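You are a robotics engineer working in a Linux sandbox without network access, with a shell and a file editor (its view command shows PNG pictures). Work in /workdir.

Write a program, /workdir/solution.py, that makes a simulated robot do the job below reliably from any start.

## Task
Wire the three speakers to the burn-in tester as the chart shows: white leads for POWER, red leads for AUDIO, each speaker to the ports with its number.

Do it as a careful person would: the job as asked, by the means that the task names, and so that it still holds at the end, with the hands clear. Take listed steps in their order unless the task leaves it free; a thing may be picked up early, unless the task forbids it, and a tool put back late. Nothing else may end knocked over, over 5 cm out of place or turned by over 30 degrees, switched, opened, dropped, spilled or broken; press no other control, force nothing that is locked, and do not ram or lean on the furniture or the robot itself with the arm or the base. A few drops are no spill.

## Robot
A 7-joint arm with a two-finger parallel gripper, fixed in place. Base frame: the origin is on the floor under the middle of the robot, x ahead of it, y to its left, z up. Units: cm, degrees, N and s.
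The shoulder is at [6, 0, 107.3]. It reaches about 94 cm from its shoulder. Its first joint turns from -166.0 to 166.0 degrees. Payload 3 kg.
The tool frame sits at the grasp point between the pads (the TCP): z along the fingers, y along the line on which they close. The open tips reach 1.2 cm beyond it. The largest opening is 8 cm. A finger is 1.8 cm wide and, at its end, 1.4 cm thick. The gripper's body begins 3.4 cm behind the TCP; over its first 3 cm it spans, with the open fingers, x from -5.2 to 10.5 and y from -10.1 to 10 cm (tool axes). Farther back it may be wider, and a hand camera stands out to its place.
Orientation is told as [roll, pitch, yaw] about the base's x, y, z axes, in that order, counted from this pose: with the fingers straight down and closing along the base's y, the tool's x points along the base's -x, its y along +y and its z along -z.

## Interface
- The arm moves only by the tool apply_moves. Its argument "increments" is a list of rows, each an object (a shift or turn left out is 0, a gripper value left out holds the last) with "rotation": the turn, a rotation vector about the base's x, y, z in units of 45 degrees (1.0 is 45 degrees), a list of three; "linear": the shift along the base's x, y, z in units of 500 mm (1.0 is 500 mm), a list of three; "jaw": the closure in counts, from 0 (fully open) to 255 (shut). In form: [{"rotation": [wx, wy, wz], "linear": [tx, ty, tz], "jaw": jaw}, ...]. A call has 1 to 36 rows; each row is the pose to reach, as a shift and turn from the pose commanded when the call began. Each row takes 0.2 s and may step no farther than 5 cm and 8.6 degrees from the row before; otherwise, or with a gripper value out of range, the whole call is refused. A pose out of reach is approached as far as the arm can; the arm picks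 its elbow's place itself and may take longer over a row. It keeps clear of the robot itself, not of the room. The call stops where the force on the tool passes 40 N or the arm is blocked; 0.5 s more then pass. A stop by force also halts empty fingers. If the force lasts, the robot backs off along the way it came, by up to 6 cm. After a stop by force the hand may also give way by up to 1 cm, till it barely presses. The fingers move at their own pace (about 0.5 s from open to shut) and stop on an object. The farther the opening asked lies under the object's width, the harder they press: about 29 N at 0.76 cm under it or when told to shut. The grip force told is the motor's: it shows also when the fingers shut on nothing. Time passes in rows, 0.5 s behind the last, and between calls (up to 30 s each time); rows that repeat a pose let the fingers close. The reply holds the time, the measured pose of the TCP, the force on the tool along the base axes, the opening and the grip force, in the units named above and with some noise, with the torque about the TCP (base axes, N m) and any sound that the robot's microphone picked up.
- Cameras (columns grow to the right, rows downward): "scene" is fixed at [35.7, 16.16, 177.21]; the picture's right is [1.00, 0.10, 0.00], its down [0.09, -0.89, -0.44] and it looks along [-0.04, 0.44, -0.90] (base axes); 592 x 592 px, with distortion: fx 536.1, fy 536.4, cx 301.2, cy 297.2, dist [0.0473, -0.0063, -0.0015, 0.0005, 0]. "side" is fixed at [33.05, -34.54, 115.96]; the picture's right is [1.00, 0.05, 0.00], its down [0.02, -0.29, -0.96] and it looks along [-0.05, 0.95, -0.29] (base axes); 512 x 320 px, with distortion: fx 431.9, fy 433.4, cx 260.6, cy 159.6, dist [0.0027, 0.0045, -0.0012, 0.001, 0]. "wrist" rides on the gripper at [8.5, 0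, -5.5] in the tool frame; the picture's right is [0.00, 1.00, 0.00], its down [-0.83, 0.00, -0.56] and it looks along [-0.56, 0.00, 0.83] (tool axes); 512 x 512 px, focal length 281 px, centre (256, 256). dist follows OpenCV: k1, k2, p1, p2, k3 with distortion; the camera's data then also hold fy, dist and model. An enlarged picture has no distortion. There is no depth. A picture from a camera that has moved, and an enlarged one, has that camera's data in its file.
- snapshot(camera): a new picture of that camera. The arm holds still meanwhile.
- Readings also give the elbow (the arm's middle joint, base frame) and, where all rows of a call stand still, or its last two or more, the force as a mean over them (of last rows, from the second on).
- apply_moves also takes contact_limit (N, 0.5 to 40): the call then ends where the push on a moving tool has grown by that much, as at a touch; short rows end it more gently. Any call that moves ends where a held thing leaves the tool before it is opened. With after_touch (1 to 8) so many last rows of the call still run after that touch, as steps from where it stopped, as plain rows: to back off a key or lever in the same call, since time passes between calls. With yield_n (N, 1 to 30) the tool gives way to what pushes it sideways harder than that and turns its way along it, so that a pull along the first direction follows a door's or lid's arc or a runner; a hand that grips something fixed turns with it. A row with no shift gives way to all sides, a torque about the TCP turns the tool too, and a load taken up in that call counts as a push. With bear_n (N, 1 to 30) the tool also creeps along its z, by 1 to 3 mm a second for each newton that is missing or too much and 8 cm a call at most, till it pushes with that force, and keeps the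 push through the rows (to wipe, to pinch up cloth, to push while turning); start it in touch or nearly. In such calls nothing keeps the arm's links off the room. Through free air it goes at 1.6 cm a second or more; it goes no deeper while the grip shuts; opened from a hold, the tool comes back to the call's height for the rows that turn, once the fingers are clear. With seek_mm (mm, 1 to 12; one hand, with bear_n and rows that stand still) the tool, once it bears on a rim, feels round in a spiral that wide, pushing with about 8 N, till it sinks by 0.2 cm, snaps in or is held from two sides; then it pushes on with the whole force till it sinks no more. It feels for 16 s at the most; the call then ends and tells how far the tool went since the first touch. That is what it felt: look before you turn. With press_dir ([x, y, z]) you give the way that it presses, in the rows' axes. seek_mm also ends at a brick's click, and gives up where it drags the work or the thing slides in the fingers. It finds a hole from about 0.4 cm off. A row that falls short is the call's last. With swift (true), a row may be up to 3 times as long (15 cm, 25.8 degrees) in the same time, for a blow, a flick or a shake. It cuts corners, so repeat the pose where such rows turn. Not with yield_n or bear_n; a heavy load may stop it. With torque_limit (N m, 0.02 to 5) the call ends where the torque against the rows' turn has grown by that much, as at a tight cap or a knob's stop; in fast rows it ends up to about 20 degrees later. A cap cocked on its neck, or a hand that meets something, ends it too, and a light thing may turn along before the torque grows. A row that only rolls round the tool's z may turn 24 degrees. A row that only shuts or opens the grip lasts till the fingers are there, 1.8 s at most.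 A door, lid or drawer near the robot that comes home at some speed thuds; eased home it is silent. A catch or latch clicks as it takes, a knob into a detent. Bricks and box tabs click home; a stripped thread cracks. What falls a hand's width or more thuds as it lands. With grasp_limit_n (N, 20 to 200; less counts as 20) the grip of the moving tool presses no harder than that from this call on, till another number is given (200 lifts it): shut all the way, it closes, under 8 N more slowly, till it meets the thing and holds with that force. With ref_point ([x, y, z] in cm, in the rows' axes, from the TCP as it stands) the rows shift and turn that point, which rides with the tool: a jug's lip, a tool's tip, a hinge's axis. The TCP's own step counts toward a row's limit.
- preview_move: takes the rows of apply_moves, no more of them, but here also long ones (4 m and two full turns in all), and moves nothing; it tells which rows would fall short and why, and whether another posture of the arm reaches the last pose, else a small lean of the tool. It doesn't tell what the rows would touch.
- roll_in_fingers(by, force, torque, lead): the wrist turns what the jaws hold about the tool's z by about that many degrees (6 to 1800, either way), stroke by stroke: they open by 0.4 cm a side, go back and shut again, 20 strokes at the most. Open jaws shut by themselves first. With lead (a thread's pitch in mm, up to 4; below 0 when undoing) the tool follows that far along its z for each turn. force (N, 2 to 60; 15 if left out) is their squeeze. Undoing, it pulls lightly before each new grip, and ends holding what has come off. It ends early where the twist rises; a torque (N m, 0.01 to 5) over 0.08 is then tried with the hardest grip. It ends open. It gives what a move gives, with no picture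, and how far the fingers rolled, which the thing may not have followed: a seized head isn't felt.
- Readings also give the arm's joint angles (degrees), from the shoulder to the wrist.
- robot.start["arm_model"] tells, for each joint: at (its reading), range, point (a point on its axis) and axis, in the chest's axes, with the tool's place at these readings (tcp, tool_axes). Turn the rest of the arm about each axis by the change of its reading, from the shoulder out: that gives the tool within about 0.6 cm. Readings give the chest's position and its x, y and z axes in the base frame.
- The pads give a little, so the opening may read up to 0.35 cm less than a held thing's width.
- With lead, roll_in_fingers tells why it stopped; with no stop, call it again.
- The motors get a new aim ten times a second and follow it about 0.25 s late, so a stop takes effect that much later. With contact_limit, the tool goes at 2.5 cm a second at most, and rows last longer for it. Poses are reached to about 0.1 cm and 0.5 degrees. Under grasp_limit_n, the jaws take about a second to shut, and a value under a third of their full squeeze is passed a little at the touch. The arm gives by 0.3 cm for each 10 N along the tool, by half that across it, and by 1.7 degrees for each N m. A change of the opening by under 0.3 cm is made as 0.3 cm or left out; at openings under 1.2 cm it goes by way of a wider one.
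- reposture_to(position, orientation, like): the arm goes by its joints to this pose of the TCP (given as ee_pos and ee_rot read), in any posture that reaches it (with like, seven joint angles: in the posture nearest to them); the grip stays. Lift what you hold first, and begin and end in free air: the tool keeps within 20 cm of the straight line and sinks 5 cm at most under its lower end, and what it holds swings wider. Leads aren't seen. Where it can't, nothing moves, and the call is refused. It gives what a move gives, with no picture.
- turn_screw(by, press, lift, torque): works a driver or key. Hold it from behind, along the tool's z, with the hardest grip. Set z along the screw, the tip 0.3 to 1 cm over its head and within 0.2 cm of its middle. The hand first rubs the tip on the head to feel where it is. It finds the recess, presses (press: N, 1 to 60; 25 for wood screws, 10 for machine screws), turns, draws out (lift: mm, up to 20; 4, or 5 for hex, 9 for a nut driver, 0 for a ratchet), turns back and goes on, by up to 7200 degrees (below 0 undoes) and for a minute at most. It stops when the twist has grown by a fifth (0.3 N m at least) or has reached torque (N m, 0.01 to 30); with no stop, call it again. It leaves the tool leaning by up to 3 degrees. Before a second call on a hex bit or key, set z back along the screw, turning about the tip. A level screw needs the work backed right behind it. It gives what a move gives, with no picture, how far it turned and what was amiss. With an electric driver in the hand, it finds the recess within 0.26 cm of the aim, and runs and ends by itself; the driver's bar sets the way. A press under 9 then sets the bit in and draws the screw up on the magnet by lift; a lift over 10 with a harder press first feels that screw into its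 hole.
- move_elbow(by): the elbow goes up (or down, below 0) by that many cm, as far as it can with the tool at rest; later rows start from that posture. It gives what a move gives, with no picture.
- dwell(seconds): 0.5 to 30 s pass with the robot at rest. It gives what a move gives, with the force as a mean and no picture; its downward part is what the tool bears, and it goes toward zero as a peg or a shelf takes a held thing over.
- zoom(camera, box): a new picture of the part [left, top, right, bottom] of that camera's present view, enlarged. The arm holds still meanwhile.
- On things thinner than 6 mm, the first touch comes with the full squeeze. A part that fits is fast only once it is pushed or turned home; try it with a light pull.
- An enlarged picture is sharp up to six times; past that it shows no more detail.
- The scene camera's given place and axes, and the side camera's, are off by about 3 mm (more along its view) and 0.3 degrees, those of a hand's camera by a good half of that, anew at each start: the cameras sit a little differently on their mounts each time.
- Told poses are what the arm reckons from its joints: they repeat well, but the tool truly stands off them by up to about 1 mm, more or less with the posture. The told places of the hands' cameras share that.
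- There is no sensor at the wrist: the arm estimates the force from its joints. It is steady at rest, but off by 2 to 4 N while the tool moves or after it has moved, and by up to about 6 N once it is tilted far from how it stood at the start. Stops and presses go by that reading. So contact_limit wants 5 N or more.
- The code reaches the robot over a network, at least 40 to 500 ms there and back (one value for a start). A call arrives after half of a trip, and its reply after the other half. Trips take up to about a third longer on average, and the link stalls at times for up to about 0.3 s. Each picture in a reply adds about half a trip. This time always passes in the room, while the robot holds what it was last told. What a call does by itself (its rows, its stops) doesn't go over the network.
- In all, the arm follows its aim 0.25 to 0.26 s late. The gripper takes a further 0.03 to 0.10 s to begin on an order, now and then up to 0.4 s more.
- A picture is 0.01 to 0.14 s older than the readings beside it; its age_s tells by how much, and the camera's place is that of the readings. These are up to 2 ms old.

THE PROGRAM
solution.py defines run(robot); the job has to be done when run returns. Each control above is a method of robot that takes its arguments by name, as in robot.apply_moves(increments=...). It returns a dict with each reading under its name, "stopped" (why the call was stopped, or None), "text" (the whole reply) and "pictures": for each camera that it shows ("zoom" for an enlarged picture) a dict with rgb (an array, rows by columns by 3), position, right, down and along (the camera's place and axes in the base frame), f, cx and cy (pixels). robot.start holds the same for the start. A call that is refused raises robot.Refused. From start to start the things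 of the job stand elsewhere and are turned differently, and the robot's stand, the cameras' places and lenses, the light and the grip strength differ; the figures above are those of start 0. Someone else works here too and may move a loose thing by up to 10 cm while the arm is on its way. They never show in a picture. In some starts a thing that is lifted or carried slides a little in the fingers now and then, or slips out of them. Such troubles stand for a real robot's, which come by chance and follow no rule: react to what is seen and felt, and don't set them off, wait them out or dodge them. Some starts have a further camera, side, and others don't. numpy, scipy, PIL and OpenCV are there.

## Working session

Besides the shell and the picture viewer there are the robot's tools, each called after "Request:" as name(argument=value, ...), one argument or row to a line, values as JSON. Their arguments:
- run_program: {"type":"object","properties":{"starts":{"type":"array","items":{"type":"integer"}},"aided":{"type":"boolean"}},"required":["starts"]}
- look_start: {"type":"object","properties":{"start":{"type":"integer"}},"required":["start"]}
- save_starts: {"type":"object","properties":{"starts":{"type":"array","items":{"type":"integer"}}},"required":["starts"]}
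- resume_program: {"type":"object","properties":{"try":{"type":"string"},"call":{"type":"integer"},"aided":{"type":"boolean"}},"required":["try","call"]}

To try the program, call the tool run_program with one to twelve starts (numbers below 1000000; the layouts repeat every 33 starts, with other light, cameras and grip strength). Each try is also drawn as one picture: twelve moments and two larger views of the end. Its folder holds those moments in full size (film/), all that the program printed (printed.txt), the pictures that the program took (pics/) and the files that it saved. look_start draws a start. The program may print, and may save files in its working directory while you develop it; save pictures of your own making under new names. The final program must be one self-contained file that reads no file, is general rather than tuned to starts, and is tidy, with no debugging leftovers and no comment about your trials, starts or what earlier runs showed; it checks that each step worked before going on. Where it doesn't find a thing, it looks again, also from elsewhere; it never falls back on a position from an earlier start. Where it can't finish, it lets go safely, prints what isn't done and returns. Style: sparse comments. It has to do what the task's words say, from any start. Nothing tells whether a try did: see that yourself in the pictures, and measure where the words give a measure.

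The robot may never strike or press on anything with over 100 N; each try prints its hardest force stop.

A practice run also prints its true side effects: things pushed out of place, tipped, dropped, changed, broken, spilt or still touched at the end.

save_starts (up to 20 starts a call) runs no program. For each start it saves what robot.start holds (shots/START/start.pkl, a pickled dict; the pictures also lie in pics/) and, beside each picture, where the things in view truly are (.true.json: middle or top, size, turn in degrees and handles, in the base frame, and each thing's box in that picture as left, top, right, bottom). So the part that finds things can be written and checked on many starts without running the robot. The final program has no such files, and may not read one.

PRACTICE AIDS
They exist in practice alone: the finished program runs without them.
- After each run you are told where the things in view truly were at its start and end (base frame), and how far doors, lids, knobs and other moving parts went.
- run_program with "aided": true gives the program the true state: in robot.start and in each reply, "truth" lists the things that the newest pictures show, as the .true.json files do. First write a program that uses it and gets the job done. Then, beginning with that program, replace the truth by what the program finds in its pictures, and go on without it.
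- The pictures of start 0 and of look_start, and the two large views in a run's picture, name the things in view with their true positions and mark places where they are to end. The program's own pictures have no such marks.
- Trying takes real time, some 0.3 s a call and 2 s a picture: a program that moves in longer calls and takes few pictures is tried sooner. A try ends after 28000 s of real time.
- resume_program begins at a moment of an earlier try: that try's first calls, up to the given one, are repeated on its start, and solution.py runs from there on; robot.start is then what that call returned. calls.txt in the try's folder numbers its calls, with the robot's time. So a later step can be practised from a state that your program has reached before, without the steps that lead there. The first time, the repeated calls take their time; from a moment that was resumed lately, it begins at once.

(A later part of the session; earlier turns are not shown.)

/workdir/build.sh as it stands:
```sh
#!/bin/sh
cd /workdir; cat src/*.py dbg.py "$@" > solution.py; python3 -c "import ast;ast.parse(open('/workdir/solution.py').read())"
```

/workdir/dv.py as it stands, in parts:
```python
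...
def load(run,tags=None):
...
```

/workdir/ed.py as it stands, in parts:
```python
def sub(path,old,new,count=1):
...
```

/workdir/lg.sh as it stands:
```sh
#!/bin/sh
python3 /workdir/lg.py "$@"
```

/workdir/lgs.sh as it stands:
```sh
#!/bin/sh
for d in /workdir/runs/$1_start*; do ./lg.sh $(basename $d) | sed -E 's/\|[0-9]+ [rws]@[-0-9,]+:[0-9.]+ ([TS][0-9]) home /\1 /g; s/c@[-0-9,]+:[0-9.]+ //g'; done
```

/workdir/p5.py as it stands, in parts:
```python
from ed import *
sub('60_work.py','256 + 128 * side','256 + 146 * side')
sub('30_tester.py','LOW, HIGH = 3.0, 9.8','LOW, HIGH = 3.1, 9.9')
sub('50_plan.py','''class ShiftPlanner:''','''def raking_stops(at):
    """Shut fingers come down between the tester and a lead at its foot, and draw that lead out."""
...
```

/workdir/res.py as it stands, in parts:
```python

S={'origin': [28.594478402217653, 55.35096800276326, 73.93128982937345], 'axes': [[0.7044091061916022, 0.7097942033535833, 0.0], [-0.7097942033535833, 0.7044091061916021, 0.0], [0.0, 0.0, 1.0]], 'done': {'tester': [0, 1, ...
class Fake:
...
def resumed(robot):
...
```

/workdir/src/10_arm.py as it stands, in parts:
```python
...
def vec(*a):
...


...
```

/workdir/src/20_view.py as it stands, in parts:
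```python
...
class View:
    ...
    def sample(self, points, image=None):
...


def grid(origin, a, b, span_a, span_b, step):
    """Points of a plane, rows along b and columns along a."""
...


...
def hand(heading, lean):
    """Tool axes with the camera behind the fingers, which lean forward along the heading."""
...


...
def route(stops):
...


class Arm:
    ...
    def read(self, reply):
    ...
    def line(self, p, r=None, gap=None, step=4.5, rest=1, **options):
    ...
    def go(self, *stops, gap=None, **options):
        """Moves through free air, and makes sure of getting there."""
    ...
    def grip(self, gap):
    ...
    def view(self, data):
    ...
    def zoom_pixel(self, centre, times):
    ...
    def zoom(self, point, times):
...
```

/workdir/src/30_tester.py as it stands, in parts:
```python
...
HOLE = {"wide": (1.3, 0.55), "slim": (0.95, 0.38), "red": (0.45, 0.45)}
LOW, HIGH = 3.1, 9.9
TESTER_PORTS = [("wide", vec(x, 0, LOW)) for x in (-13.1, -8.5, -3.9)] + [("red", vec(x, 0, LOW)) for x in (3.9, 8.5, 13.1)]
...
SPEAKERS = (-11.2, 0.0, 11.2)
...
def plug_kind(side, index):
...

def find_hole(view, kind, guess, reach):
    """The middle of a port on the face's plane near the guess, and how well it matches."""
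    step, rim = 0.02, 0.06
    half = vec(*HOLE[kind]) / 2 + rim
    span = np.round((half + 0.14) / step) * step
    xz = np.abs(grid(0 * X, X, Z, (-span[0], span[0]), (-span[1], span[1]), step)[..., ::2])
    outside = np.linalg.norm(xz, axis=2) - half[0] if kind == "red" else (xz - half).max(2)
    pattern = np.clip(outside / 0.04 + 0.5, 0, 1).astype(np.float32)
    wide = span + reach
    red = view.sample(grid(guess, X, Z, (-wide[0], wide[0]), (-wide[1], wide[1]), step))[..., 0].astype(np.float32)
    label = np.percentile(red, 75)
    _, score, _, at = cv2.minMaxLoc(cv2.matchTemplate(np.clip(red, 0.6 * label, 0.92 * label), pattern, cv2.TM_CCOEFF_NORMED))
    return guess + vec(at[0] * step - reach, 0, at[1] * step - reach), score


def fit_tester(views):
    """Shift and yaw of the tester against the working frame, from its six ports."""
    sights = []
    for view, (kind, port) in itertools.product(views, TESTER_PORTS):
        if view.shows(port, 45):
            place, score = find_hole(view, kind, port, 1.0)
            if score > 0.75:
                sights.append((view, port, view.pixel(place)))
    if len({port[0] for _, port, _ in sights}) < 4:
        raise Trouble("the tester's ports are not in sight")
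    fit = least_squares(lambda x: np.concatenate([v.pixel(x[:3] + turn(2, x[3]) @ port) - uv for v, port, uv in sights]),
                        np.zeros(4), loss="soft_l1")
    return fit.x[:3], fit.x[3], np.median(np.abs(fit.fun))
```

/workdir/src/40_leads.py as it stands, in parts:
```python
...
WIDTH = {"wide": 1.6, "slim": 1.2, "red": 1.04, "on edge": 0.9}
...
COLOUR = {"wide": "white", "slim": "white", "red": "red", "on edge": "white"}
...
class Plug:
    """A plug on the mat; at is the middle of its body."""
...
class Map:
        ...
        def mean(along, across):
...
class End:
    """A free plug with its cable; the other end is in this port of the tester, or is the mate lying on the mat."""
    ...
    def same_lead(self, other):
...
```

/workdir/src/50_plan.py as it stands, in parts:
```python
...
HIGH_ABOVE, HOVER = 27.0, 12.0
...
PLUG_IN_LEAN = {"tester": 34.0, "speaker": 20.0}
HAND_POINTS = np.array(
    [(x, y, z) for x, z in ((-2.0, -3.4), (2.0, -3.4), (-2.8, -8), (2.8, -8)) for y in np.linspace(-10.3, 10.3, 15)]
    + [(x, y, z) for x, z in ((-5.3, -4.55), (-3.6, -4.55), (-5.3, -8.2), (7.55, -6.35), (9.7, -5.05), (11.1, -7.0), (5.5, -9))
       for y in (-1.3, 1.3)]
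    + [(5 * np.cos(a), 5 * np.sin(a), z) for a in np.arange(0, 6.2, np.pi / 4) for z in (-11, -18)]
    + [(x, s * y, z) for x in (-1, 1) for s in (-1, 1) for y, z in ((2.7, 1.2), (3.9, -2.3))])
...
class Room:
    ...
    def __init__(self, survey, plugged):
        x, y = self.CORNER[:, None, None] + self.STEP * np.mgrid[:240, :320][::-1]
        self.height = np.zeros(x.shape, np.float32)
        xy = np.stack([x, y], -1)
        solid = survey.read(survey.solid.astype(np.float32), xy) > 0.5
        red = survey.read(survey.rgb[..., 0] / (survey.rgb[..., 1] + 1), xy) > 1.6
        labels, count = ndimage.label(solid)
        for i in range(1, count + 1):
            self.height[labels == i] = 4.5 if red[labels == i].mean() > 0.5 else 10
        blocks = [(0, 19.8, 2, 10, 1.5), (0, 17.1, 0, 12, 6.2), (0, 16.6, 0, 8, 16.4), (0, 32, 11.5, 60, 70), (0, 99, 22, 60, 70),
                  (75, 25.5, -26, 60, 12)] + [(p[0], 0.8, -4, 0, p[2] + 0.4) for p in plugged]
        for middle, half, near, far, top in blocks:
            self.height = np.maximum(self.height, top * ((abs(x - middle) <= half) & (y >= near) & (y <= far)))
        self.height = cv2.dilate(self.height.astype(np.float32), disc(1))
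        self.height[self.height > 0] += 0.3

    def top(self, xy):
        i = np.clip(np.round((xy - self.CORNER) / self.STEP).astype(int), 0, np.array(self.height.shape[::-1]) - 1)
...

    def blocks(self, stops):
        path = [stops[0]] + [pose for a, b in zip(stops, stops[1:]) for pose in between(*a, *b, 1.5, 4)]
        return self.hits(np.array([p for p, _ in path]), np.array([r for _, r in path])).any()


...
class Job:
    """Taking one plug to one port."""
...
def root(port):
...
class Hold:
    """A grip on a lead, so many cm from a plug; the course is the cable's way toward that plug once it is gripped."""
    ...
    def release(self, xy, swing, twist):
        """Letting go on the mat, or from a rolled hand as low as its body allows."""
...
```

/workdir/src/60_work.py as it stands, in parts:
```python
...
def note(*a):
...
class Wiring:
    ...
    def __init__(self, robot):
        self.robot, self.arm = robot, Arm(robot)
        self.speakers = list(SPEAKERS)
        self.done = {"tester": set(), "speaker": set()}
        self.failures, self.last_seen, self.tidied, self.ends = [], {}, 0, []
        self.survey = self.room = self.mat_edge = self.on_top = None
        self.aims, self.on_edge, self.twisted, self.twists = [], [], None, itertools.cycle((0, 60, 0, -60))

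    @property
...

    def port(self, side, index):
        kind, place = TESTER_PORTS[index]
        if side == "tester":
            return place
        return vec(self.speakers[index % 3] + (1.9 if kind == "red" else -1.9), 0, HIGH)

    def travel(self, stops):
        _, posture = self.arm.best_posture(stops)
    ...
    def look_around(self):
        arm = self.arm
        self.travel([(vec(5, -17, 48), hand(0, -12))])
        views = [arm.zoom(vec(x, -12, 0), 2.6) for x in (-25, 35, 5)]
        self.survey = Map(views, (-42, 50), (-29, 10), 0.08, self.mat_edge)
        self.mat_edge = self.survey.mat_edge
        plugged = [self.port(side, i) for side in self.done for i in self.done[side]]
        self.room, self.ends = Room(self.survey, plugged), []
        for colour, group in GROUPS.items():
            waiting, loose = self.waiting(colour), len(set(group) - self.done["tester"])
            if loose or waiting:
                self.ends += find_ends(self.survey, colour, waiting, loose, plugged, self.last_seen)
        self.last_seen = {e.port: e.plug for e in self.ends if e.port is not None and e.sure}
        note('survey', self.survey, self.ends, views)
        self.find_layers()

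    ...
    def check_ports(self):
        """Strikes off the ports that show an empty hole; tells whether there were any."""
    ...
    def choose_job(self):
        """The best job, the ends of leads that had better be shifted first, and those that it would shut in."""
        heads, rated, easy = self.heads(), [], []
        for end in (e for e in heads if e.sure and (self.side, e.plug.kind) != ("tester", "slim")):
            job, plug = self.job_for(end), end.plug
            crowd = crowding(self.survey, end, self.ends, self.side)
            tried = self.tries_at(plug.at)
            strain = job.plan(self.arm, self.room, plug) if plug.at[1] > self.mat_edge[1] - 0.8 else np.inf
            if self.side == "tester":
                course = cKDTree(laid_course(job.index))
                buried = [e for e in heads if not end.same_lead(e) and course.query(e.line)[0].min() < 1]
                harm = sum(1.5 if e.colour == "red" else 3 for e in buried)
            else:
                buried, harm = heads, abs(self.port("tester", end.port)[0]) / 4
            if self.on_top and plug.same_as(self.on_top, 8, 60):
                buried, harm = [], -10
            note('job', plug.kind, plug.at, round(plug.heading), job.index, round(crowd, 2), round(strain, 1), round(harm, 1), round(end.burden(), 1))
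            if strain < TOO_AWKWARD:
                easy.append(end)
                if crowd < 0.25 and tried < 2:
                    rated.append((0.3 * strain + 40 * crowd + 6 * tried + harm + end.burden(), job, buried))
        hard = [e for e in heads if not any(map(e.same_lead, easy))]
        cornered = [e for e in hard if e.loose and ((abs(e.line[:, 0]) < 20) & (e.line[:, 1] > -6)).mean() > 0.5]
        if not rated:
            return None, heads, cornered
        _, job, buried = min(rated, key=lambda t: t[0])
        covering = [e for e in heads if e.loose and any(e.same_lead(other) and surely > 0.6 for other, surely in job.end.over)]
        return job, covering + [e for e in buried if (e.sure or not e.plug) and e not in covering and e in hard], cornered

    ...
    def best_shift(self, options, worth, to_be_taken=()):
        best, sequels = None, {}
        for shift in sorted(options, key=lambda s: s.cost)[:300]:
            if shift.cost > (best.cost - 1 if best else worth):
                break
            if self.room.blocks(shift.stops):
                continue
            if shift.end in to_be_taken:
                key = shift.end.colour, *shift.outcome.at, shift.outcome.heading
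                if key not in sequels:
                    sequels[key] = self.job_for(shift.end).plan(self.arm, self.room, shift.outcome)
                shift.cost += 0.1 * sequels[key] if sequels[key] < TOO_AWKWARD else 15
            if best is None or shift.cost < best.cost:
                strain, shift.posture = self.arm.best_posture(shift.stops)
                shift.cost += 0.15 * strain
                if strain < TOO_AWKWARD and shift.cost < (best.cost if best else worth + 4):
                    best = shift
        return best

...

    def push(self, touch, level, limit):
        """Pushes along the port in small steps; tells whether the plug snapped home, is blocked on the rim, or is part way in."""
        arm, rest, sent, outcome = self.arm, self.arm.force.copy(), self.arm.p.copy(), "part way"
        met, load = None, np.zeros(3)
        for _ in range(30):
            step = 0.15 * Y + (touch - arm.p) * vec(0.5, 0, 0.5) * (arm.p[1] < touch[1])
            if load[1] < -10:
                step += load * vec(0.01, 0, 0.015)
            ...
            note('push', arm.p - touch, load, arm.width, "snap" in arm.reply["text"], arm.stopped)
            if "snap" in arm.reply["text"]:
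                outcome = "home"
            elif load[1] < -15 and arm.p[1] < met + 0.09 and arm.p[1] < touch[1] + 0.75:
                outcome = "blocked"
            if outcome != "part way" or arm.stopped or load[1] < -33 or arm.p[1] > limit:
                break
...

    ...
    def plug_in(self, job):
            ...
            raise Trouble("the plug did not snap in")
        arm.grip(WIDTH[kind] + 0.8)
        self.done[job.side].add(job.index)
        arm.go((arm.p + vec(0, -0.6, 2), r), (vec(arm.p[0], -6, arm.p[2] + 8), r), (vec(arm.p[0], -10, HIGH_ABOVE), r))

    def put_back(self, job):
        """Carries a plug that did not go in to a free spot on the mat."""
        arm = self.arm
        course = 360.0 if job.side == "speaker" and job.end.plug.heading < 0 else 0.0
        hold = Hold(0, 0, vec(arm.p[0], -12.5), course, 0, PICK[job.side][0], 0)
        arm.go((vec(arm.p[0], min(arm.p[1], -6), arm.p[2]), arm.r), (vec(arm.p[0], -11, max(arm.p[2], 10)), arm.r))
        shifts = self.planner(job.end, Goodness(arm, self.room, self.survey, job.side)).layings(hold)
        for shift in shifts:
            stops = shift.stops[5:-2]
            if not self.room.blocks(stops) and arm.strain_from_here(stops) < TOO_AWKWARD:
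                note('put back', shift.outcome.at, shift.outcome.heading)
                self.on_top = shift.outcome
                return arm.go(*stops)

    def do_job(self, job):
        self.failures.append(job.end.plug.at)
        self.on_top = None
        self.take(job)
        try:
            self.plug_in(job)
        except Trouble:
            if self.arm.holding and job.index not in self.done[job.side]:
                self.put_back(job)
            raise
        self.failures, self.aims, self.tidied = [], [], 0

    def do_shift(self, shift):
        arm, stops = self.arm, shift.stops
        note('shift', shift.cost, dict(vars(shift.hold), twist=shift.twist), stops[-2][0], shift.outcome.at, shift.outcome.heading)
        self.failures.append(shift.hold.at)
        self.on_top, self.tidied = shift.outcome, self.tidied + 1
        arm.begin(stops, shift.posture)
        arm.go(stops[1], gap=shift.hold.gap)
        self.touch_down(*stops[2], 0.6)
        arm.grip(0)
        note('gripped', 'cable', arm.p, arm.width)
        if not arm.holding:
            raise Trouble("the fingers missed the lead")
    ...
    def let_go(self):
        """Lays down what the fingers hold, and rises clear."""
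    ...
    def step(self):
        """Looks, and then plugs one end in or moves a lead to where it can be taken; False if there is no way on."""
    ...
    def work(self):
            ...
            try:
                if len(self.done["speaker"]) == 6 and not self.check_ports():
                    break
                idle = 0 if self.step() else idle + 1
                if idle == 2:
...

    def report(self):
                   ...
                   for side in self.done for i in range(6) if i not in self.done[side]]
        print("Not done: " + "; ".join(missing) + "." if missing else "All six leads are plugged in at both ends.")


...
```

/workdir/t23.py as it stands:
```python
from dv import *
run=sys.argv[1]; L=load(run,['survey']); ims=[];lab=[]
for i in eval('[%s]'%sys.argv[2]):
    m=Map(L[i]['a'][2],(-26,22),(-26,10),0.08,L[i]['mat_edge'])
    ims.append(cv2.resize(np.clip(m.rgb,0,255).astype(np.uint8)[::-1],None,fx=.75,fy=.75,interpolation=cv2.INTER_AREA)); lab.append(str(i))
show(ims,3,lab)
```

View /workdir/v/a.png

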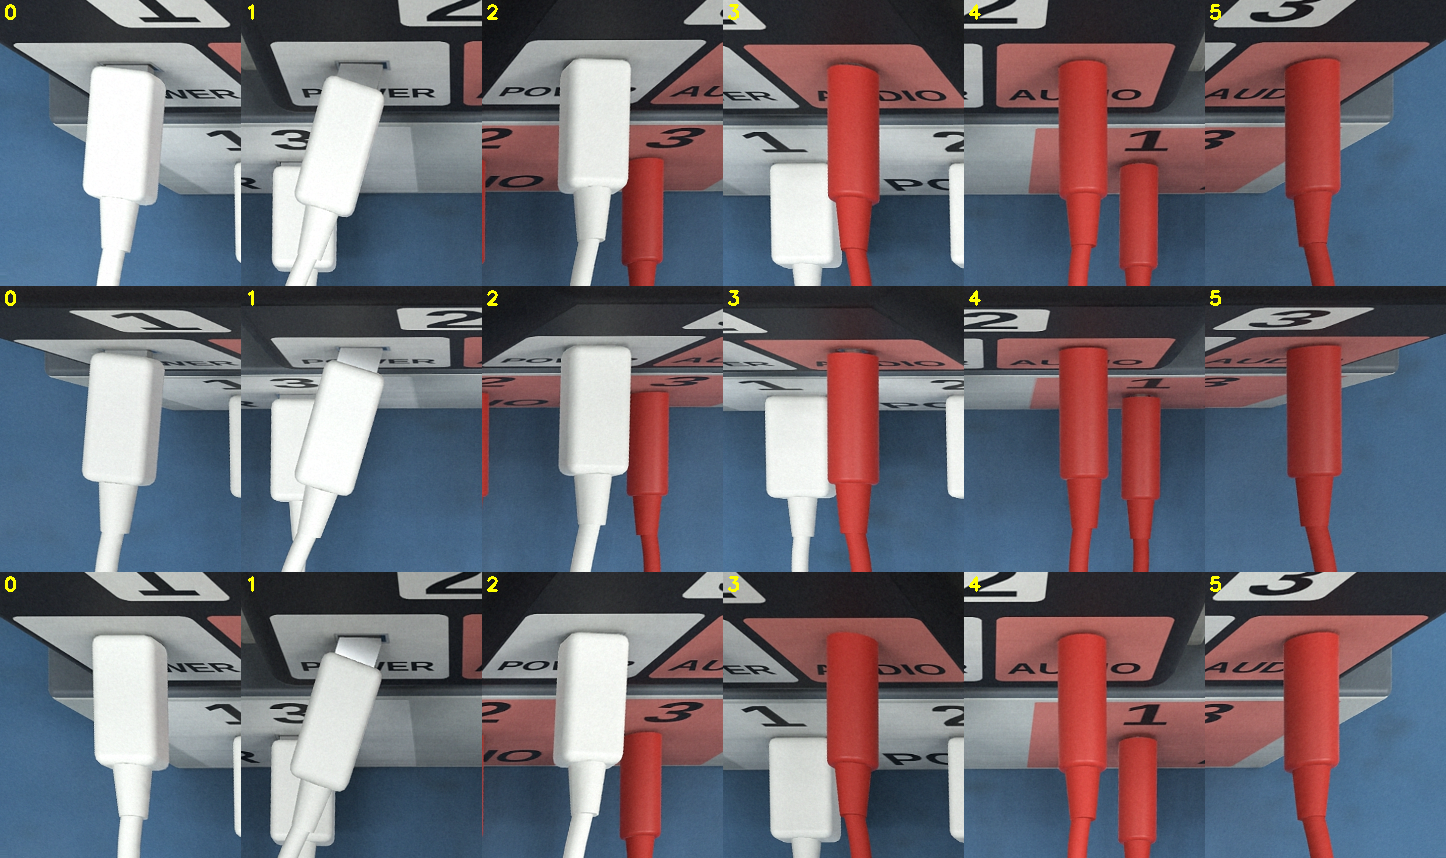

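```bash
cd /workdir && grep " shift " runs/044_start211/log.txt | tail -2 | head -1; python3 - <<'E'
from dv import *
h=Hold(0,0,vec(9.24,-23.98),220.0,180,0,3.4)
for sw in (100,):
  for pose in (h.pose(vec(8,-15),8,sw,-30),h.release(vec(8,-15),sw,-60),h.pose(vec(8,-15),18,sw)):
    p,r=pose; P=p+HAND_POINTS@r.T
    print(p,r[:,2]); d=np.linalg.norm(P-vec(-1.9,-4,9.9),axis=1)
    for i in np.argsort(d)[:3]: print('  ',HAND_POINTS[i],P[i],d[i].round(1))
    i=P[:,2].argmin(); print('  low',P[i])
E
grep -c twist runs/03[034]_*/log.txt runs/044*/log.txt | head -0; for r in 030 033 034 044; do ./lgs.sh $r | grep -o -E "^[0-9]+_start[0-9]+|SH\(c[0-9]+ l[0-9]+(tw-?60)?>|does not lie|put back" | tr '\n' ' ' | sed -E 's/ (0[0-9]+_start)/\n\1/g' | grep "does not" | cut -c1-330; done
```

```text
346 t853 shift 19.24 {'cost': np.float64(2.56), 'link': 0, 'at': array([  9.24, -23.98]), 'course': np.float64(220.01506599469457), 'flip': 180, 'lean': 0, 'gap': np.float64(3.4000000000000004), 'twist': -60} [  8.44 -15.09   8.  ] [  8.44 -15.09] -40.00
[  8.  -15.    9.2] [ 0.38 -0.32 -0.87]
   [  2.8 -10.3  -8. ] [-0.1  -4.55 10.98] 2.2
   [ 2.8  -8.83 -8.  ] [ 0.88 -5.37 11.71] 3.6
   [  2.  -10.3  -3.4] [ 1.15 -6.64  6.99] 5.0
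  low [  7.31 -13.12   6.81]
[  8. -15.   8.] [ 0.66 -0.56 -0.5 ]
   [ -0.  -5. -11.] [-1.21 -7.27  9.17] 3.4
   [  3.54  -3.54 -11.  ] [ 1.62 -5.03 10.44] 3.7
   [ -0.  -5. -18.] [-5.86 -3.37 12.67] 4.9
  low [ 3.08 -8.26  0.78]
[  8.  -15.   19.2] [ 0.  0. -1.]
   [  2.  -10.3  -3.4] [ 1.4  -6.85 22.6 ] 13.4
   [ 2.   -8.83 -3.4 ] [ 2.52 -7.79 22.6 ] 14.0
   [ -2.  -10.3  -3.4] [-1.18 -9.91 22.6 ] 14.0
  low [  5.29 -14.03  18.  ]
030_start120 SH(c2 l0> SH(c4 l0> does not lie SH(c37 l0tw-60>
030_start129 SH(c4 l4> does not lie SH(c1 l0tw-60> SH(c3 l4> does not lie SH(c0 l0tw60> 
034_start179 SH(c10 l0> SH(c3 l6> does not lie SH(c0 l0tw-60> does not lie SH(c1 l0tw60> does not lie SH(c0 l0tw-60> does not lie SH(c1 l0tw60> SH(c1 l4> does not lie SH(c0 l0tw-60> SH(c3 l8> does not lie SH(c1 l0tw60> SH(c4 l4> SH(c3 l8> does not lie SH(c0 l0tw-60> SH(c4 l4> SH(c5 l10> SH(c4 l4> SH(c4 l10> does not lie SH(c1 l0
034_start194 SH(c13 l4> SH(c5 l6> SH(c8 l0> does not lie SH(c2 l0tw-60> SH(c4 l0> does not lie SH(c3 l0tw60> does not lie SH(c3 l0tw-60> SH(c7 l0> does not lie SH(c4 l0tw60> does not lie SH(c1 l0tw-60> SH(c7 l4> SH(c6 l0> does not lie SH(c2 l0tw60> SH(c7 l0> does not lie SH(c1 l0tw-60> SH(c9 l4> SH(c3 l0> SH(c4 l4> SH(c4 l6> SH(
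044_start211 SH(c7 l4> put back does not lie SH(c12 l4> does not lie SH(c28 l0tw60> does not lie SH(c20 l10> SH(c9 l0> does not lie SH(c19 l0tw-60> SH(c20 l4>
```

```bash
cd /workdir && cat > t26.py <<'E'
from dv import *
for run in sys.argv[1:]:
    out=[]
    for e in load(run,['top']):
        v,i=e['a'][:2]; port=vec(SPEAKERS[i%3]+(1.9 if i>2 else -1.9),0,HIGH); kind=plug_kind('speaker',i); half=HOLE[kind][0]/2
        red=v.sample(grid(port,X,Z,(-half,half),(-0.3,1.0),0.02))[...,0].astype(np.float32)
        label=np.median(red[-12:])
        out.append('%d:%.2f/%.2f'%(i,red[:40].mean(1).min()/label,np.percentile(red[:40].min(0),30)/label))
    print(run,*out)
E
python3 t26.py 045_start211 046_start211
```

```text
045_start211 0:0.34/0.33 1:0.29/0.25 2:0.79/0.65 3:0.56/0.53 4:1.03/1.01 5:0.98/0.90 0:0.62/0.59 1:0.55/0.49 2:0.91/0.92 3:0.56/0.37 4:0.62/0.62 5:1.17/1.07
046_start211 0:0.69/0.68 1:0.18/0.14 2:0.71/0.61 3:1.13/1.08 4:0.71/0.69 5:0.96/0.89
```

```bash
cd /workdir && cat ed.py && cat > /tmp/e.py <<'E'
from ed import *
sub('30_tester.py','''def fit_tester(views):''','''def gap_shade(view, kind, port):
    """Seen from above: the darkest line where a plug meets its port, against the label. The hole's rim shows if it is not home."""
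    half = HOLE[kind][0] / 2
    red = view.sample(grid(port, X, Z, (-half, half), (-0.3, 1.0), 0.02))[..., 0].mean(1)
    return red[:40].min() / np.median(red[-12:])


def fit_tester(views):''')
sub('60_work.py','''        self.speakers = list(SPEAKERS)
''','')
sub('60_work.py','''    def port(self, side, index):
        kind, place = TESTER_PORTS[index]
        if side == "tester":
            return place
        return vec(self.speakers[index % 3] + (1.9 if kind == "red" else -1.9), 0, HIGH)

''','')
sub('30_tester.py','''def find_hole(''','''def port_place(side, index):
    kind, place = TESTER_PORTS[index]
    return place if side == "tester" else vec(SPEAKERS[index % 3] + (1.9 if kind == "red" else -1.9), 0, HIGH)


def find_hole(''')
s=open('src/60_work.py').read().replace('self.port(','port_place(');open('src/60_work.py','w').write(s)
sub('60_work.py','''        met, load = None, np.zeros(3)
        for _ in range(30):''','''        met, load, after_snap = None, np.zeros(3), 0
        for _ in range(33):''')
sub('60_work.py','''            if "snap" in arm.reply["text"]:
                outcome = "home"
            elif''','''            if outcome == "home" or "snap" in arm.reply["text"]:
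                outcome, after_snap = "home", after_snap + 1  # it snaps a millimetre short of the end
            elif''')
sub('60_work.py','''            if outcome != "part way" or arm.stopped or''','''            if outcome == "blocked" or after_snap > 3 or arm.stopped or''')
sub('60_work.py','''        arm.grip(WIDTH[kind] + 0.8)
        self.done[job.side].add(job.index)
        arm.go((arm.p + vec(0, -0.6, 2), r), (vec(arm.p[0], -6, arm.p[2] + 8), r), (vec(arm.p[0], -10, HIGH_ABOVE), r))
''','''        self.done[job.side].add(job.index)
        self.leave_port(kind)

    def leave_port(self, kind):
        arm = self.arm
        arm.grip(WIDTH[kind] + 0.8)
        (x, y, z), r = arm.p, arm.r
        arm.go((vec(x, y - 0.6, z + 2), r), (vec(x, -6, z + 8), r), (vec(x, -10, HIGH_ABOVE), r))

    def mend(self):
        """Looks down on the speakers' plugs and sees to one that a tug has drawn part way out; tells whether there was one."""
        arm, above = self.arm, (vec(0, -1, 29), hand(0, 0))
        self.travel([(vec(0, -15, 30), above[1]), above])
        arm.go(above)
        shades = [gap_shade(arm.zoom(port_place("speaker", i), 6), plug_kind("speaker", i), port_place("speaker", i)) for i in range(6)]
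        note('shades', vec(*shades))
        self.gaping = [i for i in range(6) if shades[i] < 0.45]
        arm.go((vec(0, -15, 30), above[1]))
        for index in self.gaping:
            if self.mended.count(index) < 3:
                self.mended.append(index)
                self.reseat(index, pull_out=self.mended.count(index) == 2)
                return True
        return False

    def reseat(self, index, pull_out):
        """Presses a speaker's plug home, or draws it out to be plugged in afresh. It may hang low and askew."""
        arm, kind, port = self.arm, plug_kind("speaker", index), port_place("speaker", index)
        p, r = port + vec(0, -2.0, 0.1), hand(0, PLUG_IN_LEAN["speaker"])
        stops = [(vec(p[0], -10, HIGH_ABOVE), r), (p + vec(0, -1, 5), r), (p, r)]
        self.travel(stops)
        arm.go(*stops[1:], gap=3.6, contact_limit=10)
        arm.grip(0)
        note('reseat', index, pull_out, arm.width)
        if not arm.holding:
            return self.leave_port(kind)
        if pull_out:
            self.done["speaker"].discard(index)
            arm.go((p - 3.5 * Y, r))
            colour = COLOUR[kind]
            self.put_back(Job(End(colour, Plug(kind, p[:2], -np.sign(p[0])), [root(index)], index, margin=30), "speaker", index, port))
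            return self.let_go()
        self.push(arm.p - Y, arm.p[2], -1.4, 20)
        self.leave_port(kind)
''')
sub('60_work.py','def push(self, touch, level, limit):','def push(self, touch, level, limit, force=33):')
sub('60_work.py','load[1] < -33 or','load[1] < -force or')
sub('60_work.py','''== 6 and not self.check_ports():''','''== 6 and not self.check_ports() and not self.mend():''')
sub('60_work.py','''                idle = 0 if self.step() else idle + 1''','''                idle = 0 if len(self.done["speaker"]) == 6 or self.step() else idle + 1''')
sub('60_work.py','''        self.survey = self.room = self.mat_edge = self.on_top = None
''','''        self.survey = self.room = self.mat_edge = self.on_top = None
        self.gaping, self.mended = [], []
''')
sub('60_work.py','''        print("Not done: "''','''        missing += [f"the {'POWER' if i < 3 else 'AUDIO'} plug of speaker {i % 3 + 1} may not be quite home" for i in self.gaping]
        print("Not done: "''')
# covering tied leads
sub('60_work.py','''        covering = [e for e in heads if e.loose and any(e.same_lead(other) and surely > 0.6 for other, surely in job.end.over)]''',
'''        covering = [e for e in heads for other, surely in job.end.over if e.same_lead(other) and surely > (0.6 if e.loose else 0.3)]''')
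# loops
sub('50_plan.py','''    def blocks(self, stops):''','''    def brushes_loops(self, stops):
        """Whether the hand would come down on the loops that hang from the speakers."""
        points = np.concatenate([p + HAND_POINTS @ r.T for p, r in route(stops)])
        return any(((abs(points[:, 0] - x) < 9) & (points[:, 1] > -13) & (points[:, 2] < HIGH + 2)).any() for x in self.loops)

    def blocks(self, stops):''')
sub('50_plan.py','''        self.height[self.height > 0] += 0.3
''','''        self.height[self.height > 0] += 0.3
        self.loops = [p[0] for p in plugged if p[2] == HIGH]
''')
sub('60_work.py','''            if self.room.blocks(shift.stops):
                continue''','''            if self.room.blocks(shift.stops) or shift.twist and self.room.brushes_loops(shift.stops[-3:]):
                continue''')
sub('50_plan.py','for z in (-11, -18)]','for z in (-11, -14.5, -18)]')
E
PYTHONPATH=. python3 /tmp/e.py && python3 mkres.py 044_start211 22 && sed -i "s/'speaker': \[0, 1, 3, 4, 5\]/'speaker': [0,1,2,3,4,5]/" res.py && grep -o "'done.*'mat" res.py
```

```text
def sub(path,old,new,count=1):
    path='/workdir/src/'+path; s=open(path).read(); assert old in s,(path,old[:60]); open(path,'w').write(s.replace(old,new,count))
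def cut(path,a,b,new):
    path='/workdir/src/'+path; s=open(path).read(); i=s.index(a); j=s.index(b,i) if b else len(s); open(path,'w').write(s[:i]+new+s[j:])
resume at ['547', '921.7', 's', 'reposture_to'] t 922.0
'done': {'tester': [0, 1, 2, 3, 4, 5], 'speaker': [0,1,2,3,4,5]}, 'mat
'done'].items()}; w.mat_edge=np.array(S['mat
```

```bash
cd /workdir && cat > /tmp/e.py <<'E'
from ed import *
sub('60_work.py','''            colour = COLOUR[kind]
            self.put_back(Job(End(colour, Plug(kind, p[:2], -np.sign(p[0])), [root(index)], index, margin=30), "speaker", index, port))
''','''            self.put_back(self.jobs[index])
''')
sub('60_work.py','''        self.gaping, self.mended = [], []''','''        self.jobs, self.gaping, self.mended = {}, [], []''')
sub('60_work.py','''        self.done[job.side].add(job.index)
''','''        self.done[job.side].add(job.index)
        self.jobs[job.index] = job
''')
E
PYTHONPATH=. python3 /tmp/e.py; cat > x7.py <<'E'
def run(robot):
    w=resumed(robot); w.ROUNDS=14; w.look_around()
    for i in range(6):
        kind=plug_kind('speaker',i)
        w.jobs[i]=Job(End(COLOUR[kind],Plug(kind,(-26,-19),80 if i<3 else -80),[root(i)],i,margin=30),'speaker',i,port_place('speaker',i))
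    try: w.work(); print('DONE',sum(map(len,w.done.values()))); w.report()
    except Exception:
        import traceback; print(traceback.format_exc()[-600:])
E
./build.sh res.py x7.py
```

```text
(no output)
```

Request:
resume_program(
  try="044_start211",
  call=576,
)

```text
start 211: the program ran to its end; ended at 1425 s after 306 calls; force stops 0; side effects: none; picture: runs/047_start211/film.png
truly, at the start (base frame, cm): white power lead middle [1.9, 48.6, 74.2]; wide white plug middle [-8.9, 59.1, 74.4], turned 46.0 degrees; slim white plug middle [12.7, 38.0, 74.4], turned -134.0 degrees; red audio lead middle [39.3, 29.2, 74.3]; red plug middle [30.5, 41.8, 74.5], turned 28.0 degrees; red plug middle [49.0, 17.3, 74.5], turned -144.0 degrees; white power lead middle [4.0, 55.5, 74.2]; wide white plug middle [-6.8, 66.1, 74.4], turned 45.0 degrees; slim white plug middle [14.6, 44.8, 74.4], turned -135.0 degrees; red audio lead middle [25.0, 32.1, 74.2]; red plug middle [13.4, 42.2, 74.5], turned 49.0 degrees; red plug middle [36.6, 22.0, 74.5], turned -131.0 degrees; white power lead middle [11.7, 63.7, 74.2]; wide white plug middle [4.7, 77.1, 74.4], turned 27.0 degrees; slim white plug middle [18.5, 50.3, 74.4], turned -153.0 degrees; red audio lead middle [32.2, 41.0, 74.6]
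truly, at the end (base frame, cm): white power lead middle [23.7, 50.6, 76.8]; wide white plug middle [24.7, 57.3, 77.0], turned -50.0 degrees; slim white plug middle [33.6, 48.2, 82.5], turned -62.0 degrees; red audio lead middle [33.8, 38.9, 78.0]; red plug middle [37.1, 45.4, 83.8], turned 135.0 degrees; red plug middle [37.1, 45.4, 77.0], turned 135.0 degrees; white power lead middle [13.3, 59.4, 78.3]; wide white plug middle [21.7, 60.4, 77.0], turned -41.0 degrees; slim white plug middle [5.9, 69.3, 75.1], turned 31.0 degrees; red audio lead middle [25.6, 48.6, 77.5]; red plug middle [33.8, 48.7, 77.0], turned -46.0 degrees; red plug middle [29.2, 53.3, 83.8], turned -45.0 degrees; white power lead middle [12.5, 58.9, 78.0]; wide white plug middle [18.4, 63.8, 77.0], turned -44.0 degrees; slim white plug middle [18.3, 63.7, 83.7], turned -45.0 degrees; red audio lead middle [20.2, 53.3, 78.4]
DONE 11
Not done: the POWER lead 2 is not in the speaker; the POWER plug of speaker 2 may not be quite home.
```

```bash
cd /workdir && cut -c1-140 runs/047_start211/log.txt | grep -v " port "
```

```text
0 t965 survey
13 t977 shades [0.33 0.24 0.65 0.57 0.68 0.92]
14 t994 reseat 0 False 1.20
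15 t995 push [-0.01  1.01  0.  ] [ 0.23 -4.88  0.6 ] 1.20 False None
16 t996 push [-0.01  1.01  0.01] [ 0.95 -8.69  1.3 ] 1.20 False None
17 t997 push [-0.03  1.1   0.01] [  0.46 -10.18   1.4 ] 1.20 False None
18 t998 push [-0.05  1.11  0.01] [  3.03 -15.97   2.9 ] 1.18 False None
19 t1000 push [-0.04  1.11  0.02] [ -0.28 -18.46   0.6 ] 1.18 False None
20 t1001 push [-0.04  1.11  0.02] [  1.78 -20.92   1.5 ] 1.18 False None
33 t1016 shades [0.51 0.22 0.73 0.51 0.76 0.98]
34 t1031 reseat 1 False 1.20
35 t1033 push [-0.01  1.01  0.01] [ 0.65 -3.75  0.6 ] 1.20 False None
36 t1034 push [-0.01  1.01  0.01] [ 1.09 -7.84  1.4 ] 1.20 False None
37 t1035 push [-0.02  1.02  0.01] [  1.39 -12.23   2.2 ] 1.20 False None
38 t1036 push [-0.03  1.04  0.02] [  1.48 -15.98   3.1 ] 1.20 False None
39 t1037 push [-0.05  1.12  0.04] [  0.14 -18.6    1.6 ] 1.20 False None
40 t1038 push [-0.04  1.24  0.03] [  0.29 -19.3    1.6 ] 1.20 False None
41 t1040 push [-0.06  1.35  0.04] [  1.07 -21.21   2.2 ] 1.20 False None
54 t1054 shades [0.63 0.23 0.7  0.54 0.67 0.97]
55 t1070 reseat 1 True 1.20
56 t1072 put back [-19.56 -18.62] 40.00
57 t1086 survey s1@[-17. -17.]:26
58 t1086 job slim [-17.47 -17.09] 59 1 0.00 1.70 -10 0
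59 t1094 close (array([-0.15,  0.23]), -1)
60 t1102 gripped slim [-17.2  -17.09   1.52] 1.29
61 t1102 trouble the plug does not lie flat None
62 t1109 survey s1@[-17. -17.]:30
63 t1109 shift 11.30 {'cost': np.float64(1.3599999999999999), 'link': 6, 'at': array([-12.06, -18.25]), 'course': np.float64(115.80640682339
64 t1127 gripped cable [-12.09 -18.22   1.33] 0.30
65 t1148 survey s1@[-19. -17.]:17
66 t1148 job slim [-19.22 -17.2 ] 83 1 0.00 2.10 2.10 0
67 t1154 close
68 t1154 trouble the plug is no longer where it was seen None
69 t1162 survey s1@[-19. -17.]:23
70 t1162 job slim [-19.25 -17.2 ] 82 1 0.00 1.50 2.10 0
71 t1162 shift 12.35 {'cost': np.float64(1.06), 'link': 5, 'at': array([-14.98, -15.88]), 'course': np.float64(133.9857787295702), 'flip': 0
72 t1176 gripped cable [-14.98 -15.93   1.72] 0.00
73 t1176 trouble the fingers missed the lead None
74 t1184 survey s1@[-20. -17.]:25
75 t1184 job slim [-20.08 -16.84] 80 1 0.00 1.50 2.10 0
76 t1190 close (array([-0.43,  0.07]), -3)
77 t1198 gripped slim [-19.4  -17.06   1.55] 1.38
78 t1198 trouble the plug does not lie flat None
79 t1206 survey s1@[-20. -17.]:30
80 t1206 shift 19.58 {'cost': np.float64(5.15719387755102), 'link': 6, 'at': array([-14.76, -15.77]), 'course': np.float64(149.1604409427029
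81 t1220 gripped cable [-14.83 -15.79   1.3 ] 0.00
82 t1220 trouble the fingers missed the lead None
83 t1227 survey s1@[-14. -22.]:27
84 t1227 job slim [-13.53 -22.  ] 84 1 0.00 1.50 2.10 0
85 t1236 close (array([0.11, 0.05]), 0)
86 t1244 gripped slim [-12.76 -22.06   1.53] 0.73
87 t1244 trouble the plug does not lie flat None
88 t1251 survey s1@[-13. -22.]:30
89 t1251 shift 24.25 {'cost': np.float64(2.56), 'link': 0, 'at': array([-13.25, -22.18]), 'course': np.float64(81.90311146035036), 'flip': 0
90 t1265 gripped cable [-13.28 -22.19   1.32] 0.73
91 t1292 survey ?1@:0
103 t1297 shift 26.16 {'cost': np.float64(10.992908163265305), 'link': 7, 'at': array([ 5.46, -6.11]), 'course': np.float64(361.5), 'flip': 
104 t1308 trouble the arm did not get where it was sent None
105 t1316 survey ?1@:0
117 t1321 shift 27.91 {'cost': np.float64(12.507193877551021), 'link': 8, 'at': array([ 4.86, -7.07]), 'course': np.float64(336.5), 'flip': 
118 t1336 trouble the fingers came down on something stopped in row 5: the force on the tool changed by as much as was asked; the commanded 
119 t1344 survey ?1@:0
131 t1348 shift 22.25 {'cost': np.float64(1.5099999999999998), 'link': 4, 'at': array([-20.88,  -2.51]), 'course': np.float64(78.49999999999
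132 t1370 gripped cable [-20.89  -2.44   1.89] 0.00
133 t1370 trouble the fingers missed the lead None
134 t1380 survey s1@[-24.  -1.]:11
135 t1380 job slim [-23.8   -0.62] 38 1 0.00 inf 2.10 0
136 t1380 shift 22.99 {'cost': np.float64(2.1429081632653064), 'link': 0, 'at': array([-23.8 ,  -0.62]), 'course': np.float64(80.77111594930
137 t1380 refused [ 18.6 -24.   39.9 113.   17.3  97.8  10.3] [-139.23  -46.38 -113.77   86.76  -43.21   75.38 -194.  ]
138 t1406 gripped cable [-23.81  -0.61   1.32] 1.20
```

```bash
cd /workdir && sed -i 's/(-26,22),(-26,10)/(-32,20),(-26,10)/; s/fx=.75,fy=.75/fx=.7,fy=.7/' t23.py; python3 t23.py 047_start211 0,1,3,4,5,7,8,9,10,11,12; grep -E "^(9[0-9]|10[0-9]|11[0-9]) " runs/047_start211/log.txt | grep -E "port sp|shift" | cut -c1-400
```

```text
98 t1297 port speaker 0 0.01
99 t1297 port speaker 2 0.05
100 t1297 port speaker 3 0.06
101 t1297 port speaker 4 0.02
102 t1297 port speaker 5 0.24
103 t1297 shift 26.16 {'cost': np.float64(10.992908163265305), 'link': 7, 'at': array([ 5.46, -6.11]), 'course': np.float64(361.5), 'flip': 0, 'lean': 15, 'gap': np.float64(4.4), 'twist': 0.0} [  1.79 -16.54   1.38] [  8.28 -13.92] -68.00
112 t1321 port speaker 0 0.08
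113 t1321 port speaker 2 0.58
114 t1321 port speaker 3 0.09
115 t1321 port speaker 4 0.06
116 t1321 port speaker 5 0.26
117 t1321 shift 27.91 {'cost': np.float64(12.507193877551021), 'link': 8, 'at': array([ 4.86, -7.07]), 'course': np.float64(336.5), 'flip': 0, 'lean': 15, 'gap': np.float64(3.4393537846789974), 'twist': 0.0} [  0.87 -16.92   1.38] [  8.28 -13.92] -68.00
```

View /workdir/v/a.png

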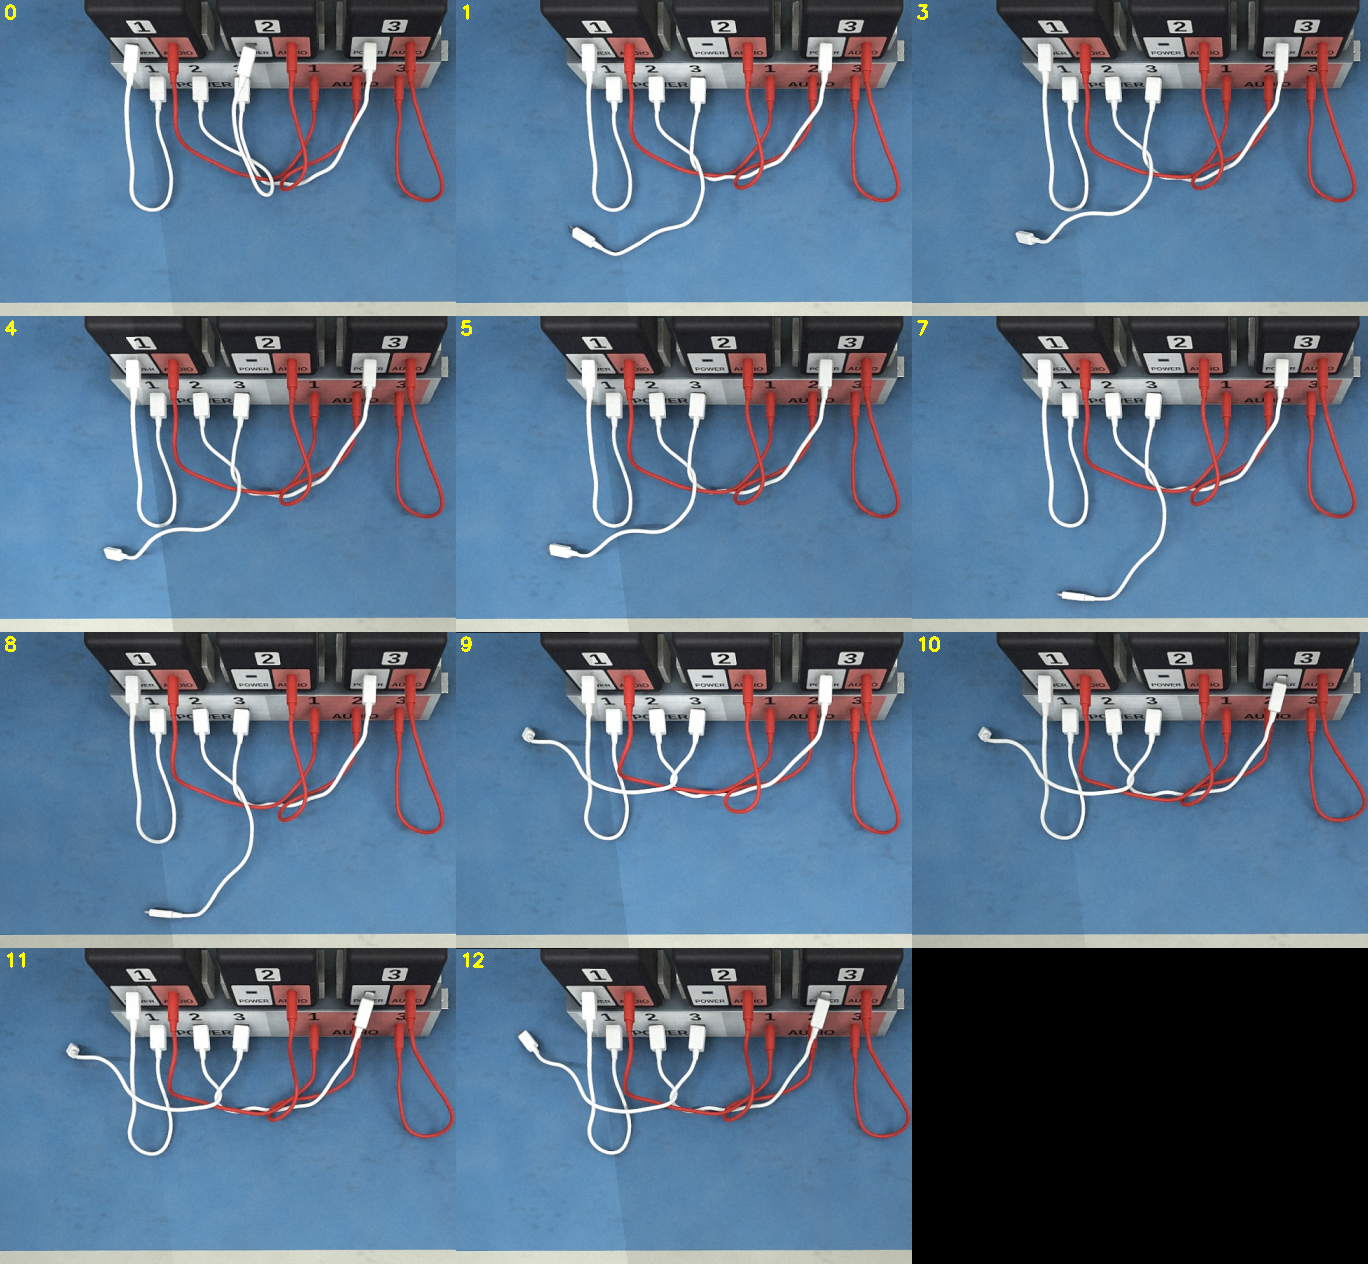

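```bash
cd /workdir && cat > x7.py <<'E'
def run(robot):
    w=resumed(robot); arm=w.arm; index=1
    kind, port = plug_kind("speaker", index), port_place("speaker", index)
    p, r = port + vec(0, -2.4, 0.0), hand(0, PLUG_IN_LEAN["speaker"])
    stops = [(vec(p[0], -10, HIGH_ABOVE), r), (p + vec(0, -1, 5), r), (p, r)]
    w.travel(stops)
    arm.go(*stops[1:], gap=3.6, contact_limit=10)
    arm.grip(0)
    note('top',arm.zoom_pixel((256,352),4),1)
    rest=arm.force.copy(); load=np.zeros(3); n=0
    for k in range(24):
        step=vec(0.01*load[0], 0.15*(load[1]>-12 or n>0), 0.1*(load[1]<-5 and arm.p[2]<p[2]+1.2 and not n))
        arm.line(arm.p+step,r); load=arm.force-rest
        note('push',arm.p-p,load,arm.width,'snap' in arm.reply['text'])
        if n or 'snap' in arm.reply['text']: n+=1
        if n>3 or load[1]<-30: break
    note('top',arm.zoom_pixel((256,352),4),1)
    arm.line(arm.p-0.15*Y,r)
    w.leave_port(kind)
    w.mended=list(range(6))*3; w.mend()
E
./build.sh res.py x7.py
```

```text
(no output)
```

Request:
resume_program(
  try="044_start211",
  call=576,
)

```text
start 211: the program ran to its end; ended at 1015 s after 42 calls; force stops 0; side effects: none; picture: runs/048_start211/film.png
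truly, at the start (base frame, cm): white power lead middle [1.9, 48.6, 74.2]; wide white plug middle [-8.9, 59.1, 74.4], turned 46.0 degrees; slim white plug middle [12.7, 38.0, 74.4], turned -134.0 degrees; red audio lead middle [39.3, 29.2, 74.3]; red plug middle [30.5, 41.8, 74.5], turned 28.0 degrees; red plug middle [49.0, 17.3, 74.5], turned -144.0 degrees; white power lead middle [4.0, 55.5, 74.2]; wide white plug middle [-6.8, 66.1, 74.4], turned 45.0 degrees; slim white plug middle [14.6, 44.8, 74.4], turned -135.0 degrees; red audio lead middle [25.0, 32.1, 74.2]; red plug middle [13.4, 42.2, 74.5], turned 49.0 degrees; red plug middle [36.6, 22.0, 74.5], turned -131.0 degrees; white power lead middle [11.7, 63.7, 74.2]; wide white plug middle [4.7, 77.1, 74.4], turned 27.0 degrees; slim white plug middle [18.5, 50.3, 74.4], turned -153.0 degrees; red audio lead middle [32.2, 41.0, 74.6]
truly, at the end (base frame, cm): white power lead middle [24.3, 47.7, 78.6]; wide white plug middle [24.8, 57.2, 77.0], turned -46.0 degrees; slim white plug middle [34.1, 47.9, 83.8], turned -47.0 degrees; red audio lead middle [32.5, 38.8, 78.9]; red plug middle [37.1, 45.4, 83.8], turned 136.0 degrees; red plug middle [37.1, 45.4, 77.0], turned 135.0 degrees; white power lead middle [20.5, 51.8, 78.8]; wide white plug middle [21.7, 60.5, 77.0], turned -44.0 degrees; slim white plug middle [26.2, 55.8, 83.9], turned -46.0 degrees; red audio lead middle [25.1, 47.1, 78.7]; red plug middle [33.8, 48.7, 77.0], turned -45.0 degrees; red plug middle [29.2, 53.3, 83.8], turned -44.0 degrees; white power lead middle [12.3, 58.5, 78.7]; wide white plug middle [18.4, 63.8, 77.0], turned -44.0 degrees; slim white plug middle [18.1, 63.8, 83.7], turned -51.0 degrees; red audio lead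 middle [20.4, 52.2, 78.5]
```

```bash
cd /workdir && cut -c1-140 runs/048_start211/log.txt | grep -v " port "
```

```text
0 t974 top 1
1 t976 push [-0.04 -0.   -0.06] [ 0.72 -3.25  0.3 ] 1.20 False
2 t977 push [-0.04 -0.   -0.04] [ 1.02 -7.92  1.5 ] 1.20 False
3 t978 push [-0.05  0.01 -0.03] [  0.76 -12.73   0.  ] 1.20 False
4 t980 push [-0.05  0.01 -0.04] [  1.03 -11.59  -2.  ] 1.20 False
5 t981 push [-0.04  0.02 -0.04] [  0.69 -14.92  -2.7 ] 1.20 False
6 t982 push [-0.04  0.02 -0.03] [  0.48 -14.28  -4.5 ] 1.20 False
7 t983 push [-0.05  0.02 -0.03] [  0.12 -13.08  -6.6 ] 1.20 False
8 t984 push [-0.06  0.04  0.02] [ -0.45 -12.38  -8.3 ] 1.20 False
9 t985 push [-0.05  0.02  0.16] [ -0.02 -12.23  -8.1 ] 1.20 False
10 t986 push [-0.06  0.04  0.21] [  0.82 -10.96  -8.  ] 1.20 False
11 t988 push [-0.05  0.24  0.35] [ 0.32 -9.19 -8.6 ] 1.20 False
12 t989 push [-0.05  0.29  0.39] [ -0.73 -12.09  -8.1 ] 1.20 False
13 t990 push [-0.04  0.3   0.48] [ -0.8  -11.74  -9.3 ] 1.20 False
14 t991 push [-0.03  0.45  0.56] [ -0.87 -13.08  -8.4 ] 1.20 False
15 t992 push [-0.03  0.45  0.57] [ -1.01 -12.38 -10.3 ] 1.20 False
16 t994 push [-0.03  0.45  0.59] [ -1.37 -11.88 -12.  ] 1.20 False
17 t995 push [-0.07  0.45  0.63] [  1.41 -16.33 -12.3 ] 1.20 False
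18 t996 push [-0.05  0.46  0.75] [  0.49 -16.69 -12.5 ] 1.20 False
19 t997 push [-0.05  0.48  0.8 ] [ -0.51 -14.14 -12.9 ] 1.20 False
20 t998 push [-0.07  0.5   0.86] [ -0.87 -13.65 -14.4 ] 1.20 False
21 t999 push [-0.07  0.51  0.88] [ -0.59 -12.66 -15.4 ] 1.20 False
22 t1000 push [-0.06  0.52  0.91] [ -0.8  -12.45 -17.9 ] 1.20 False
23 t1002 push [-0.07  0.51  0.97] [ -1.22 -12.87 -18.1 ] 1.20 False
24 t1003 push [-0.08  0.72  1.45] [  0.89 -11.03 -10.3 ] 1.23 False
25 t1003 top 1
26 t1011 shades [0.3  0.52 0.69 0.58 0.82 0.98]
```

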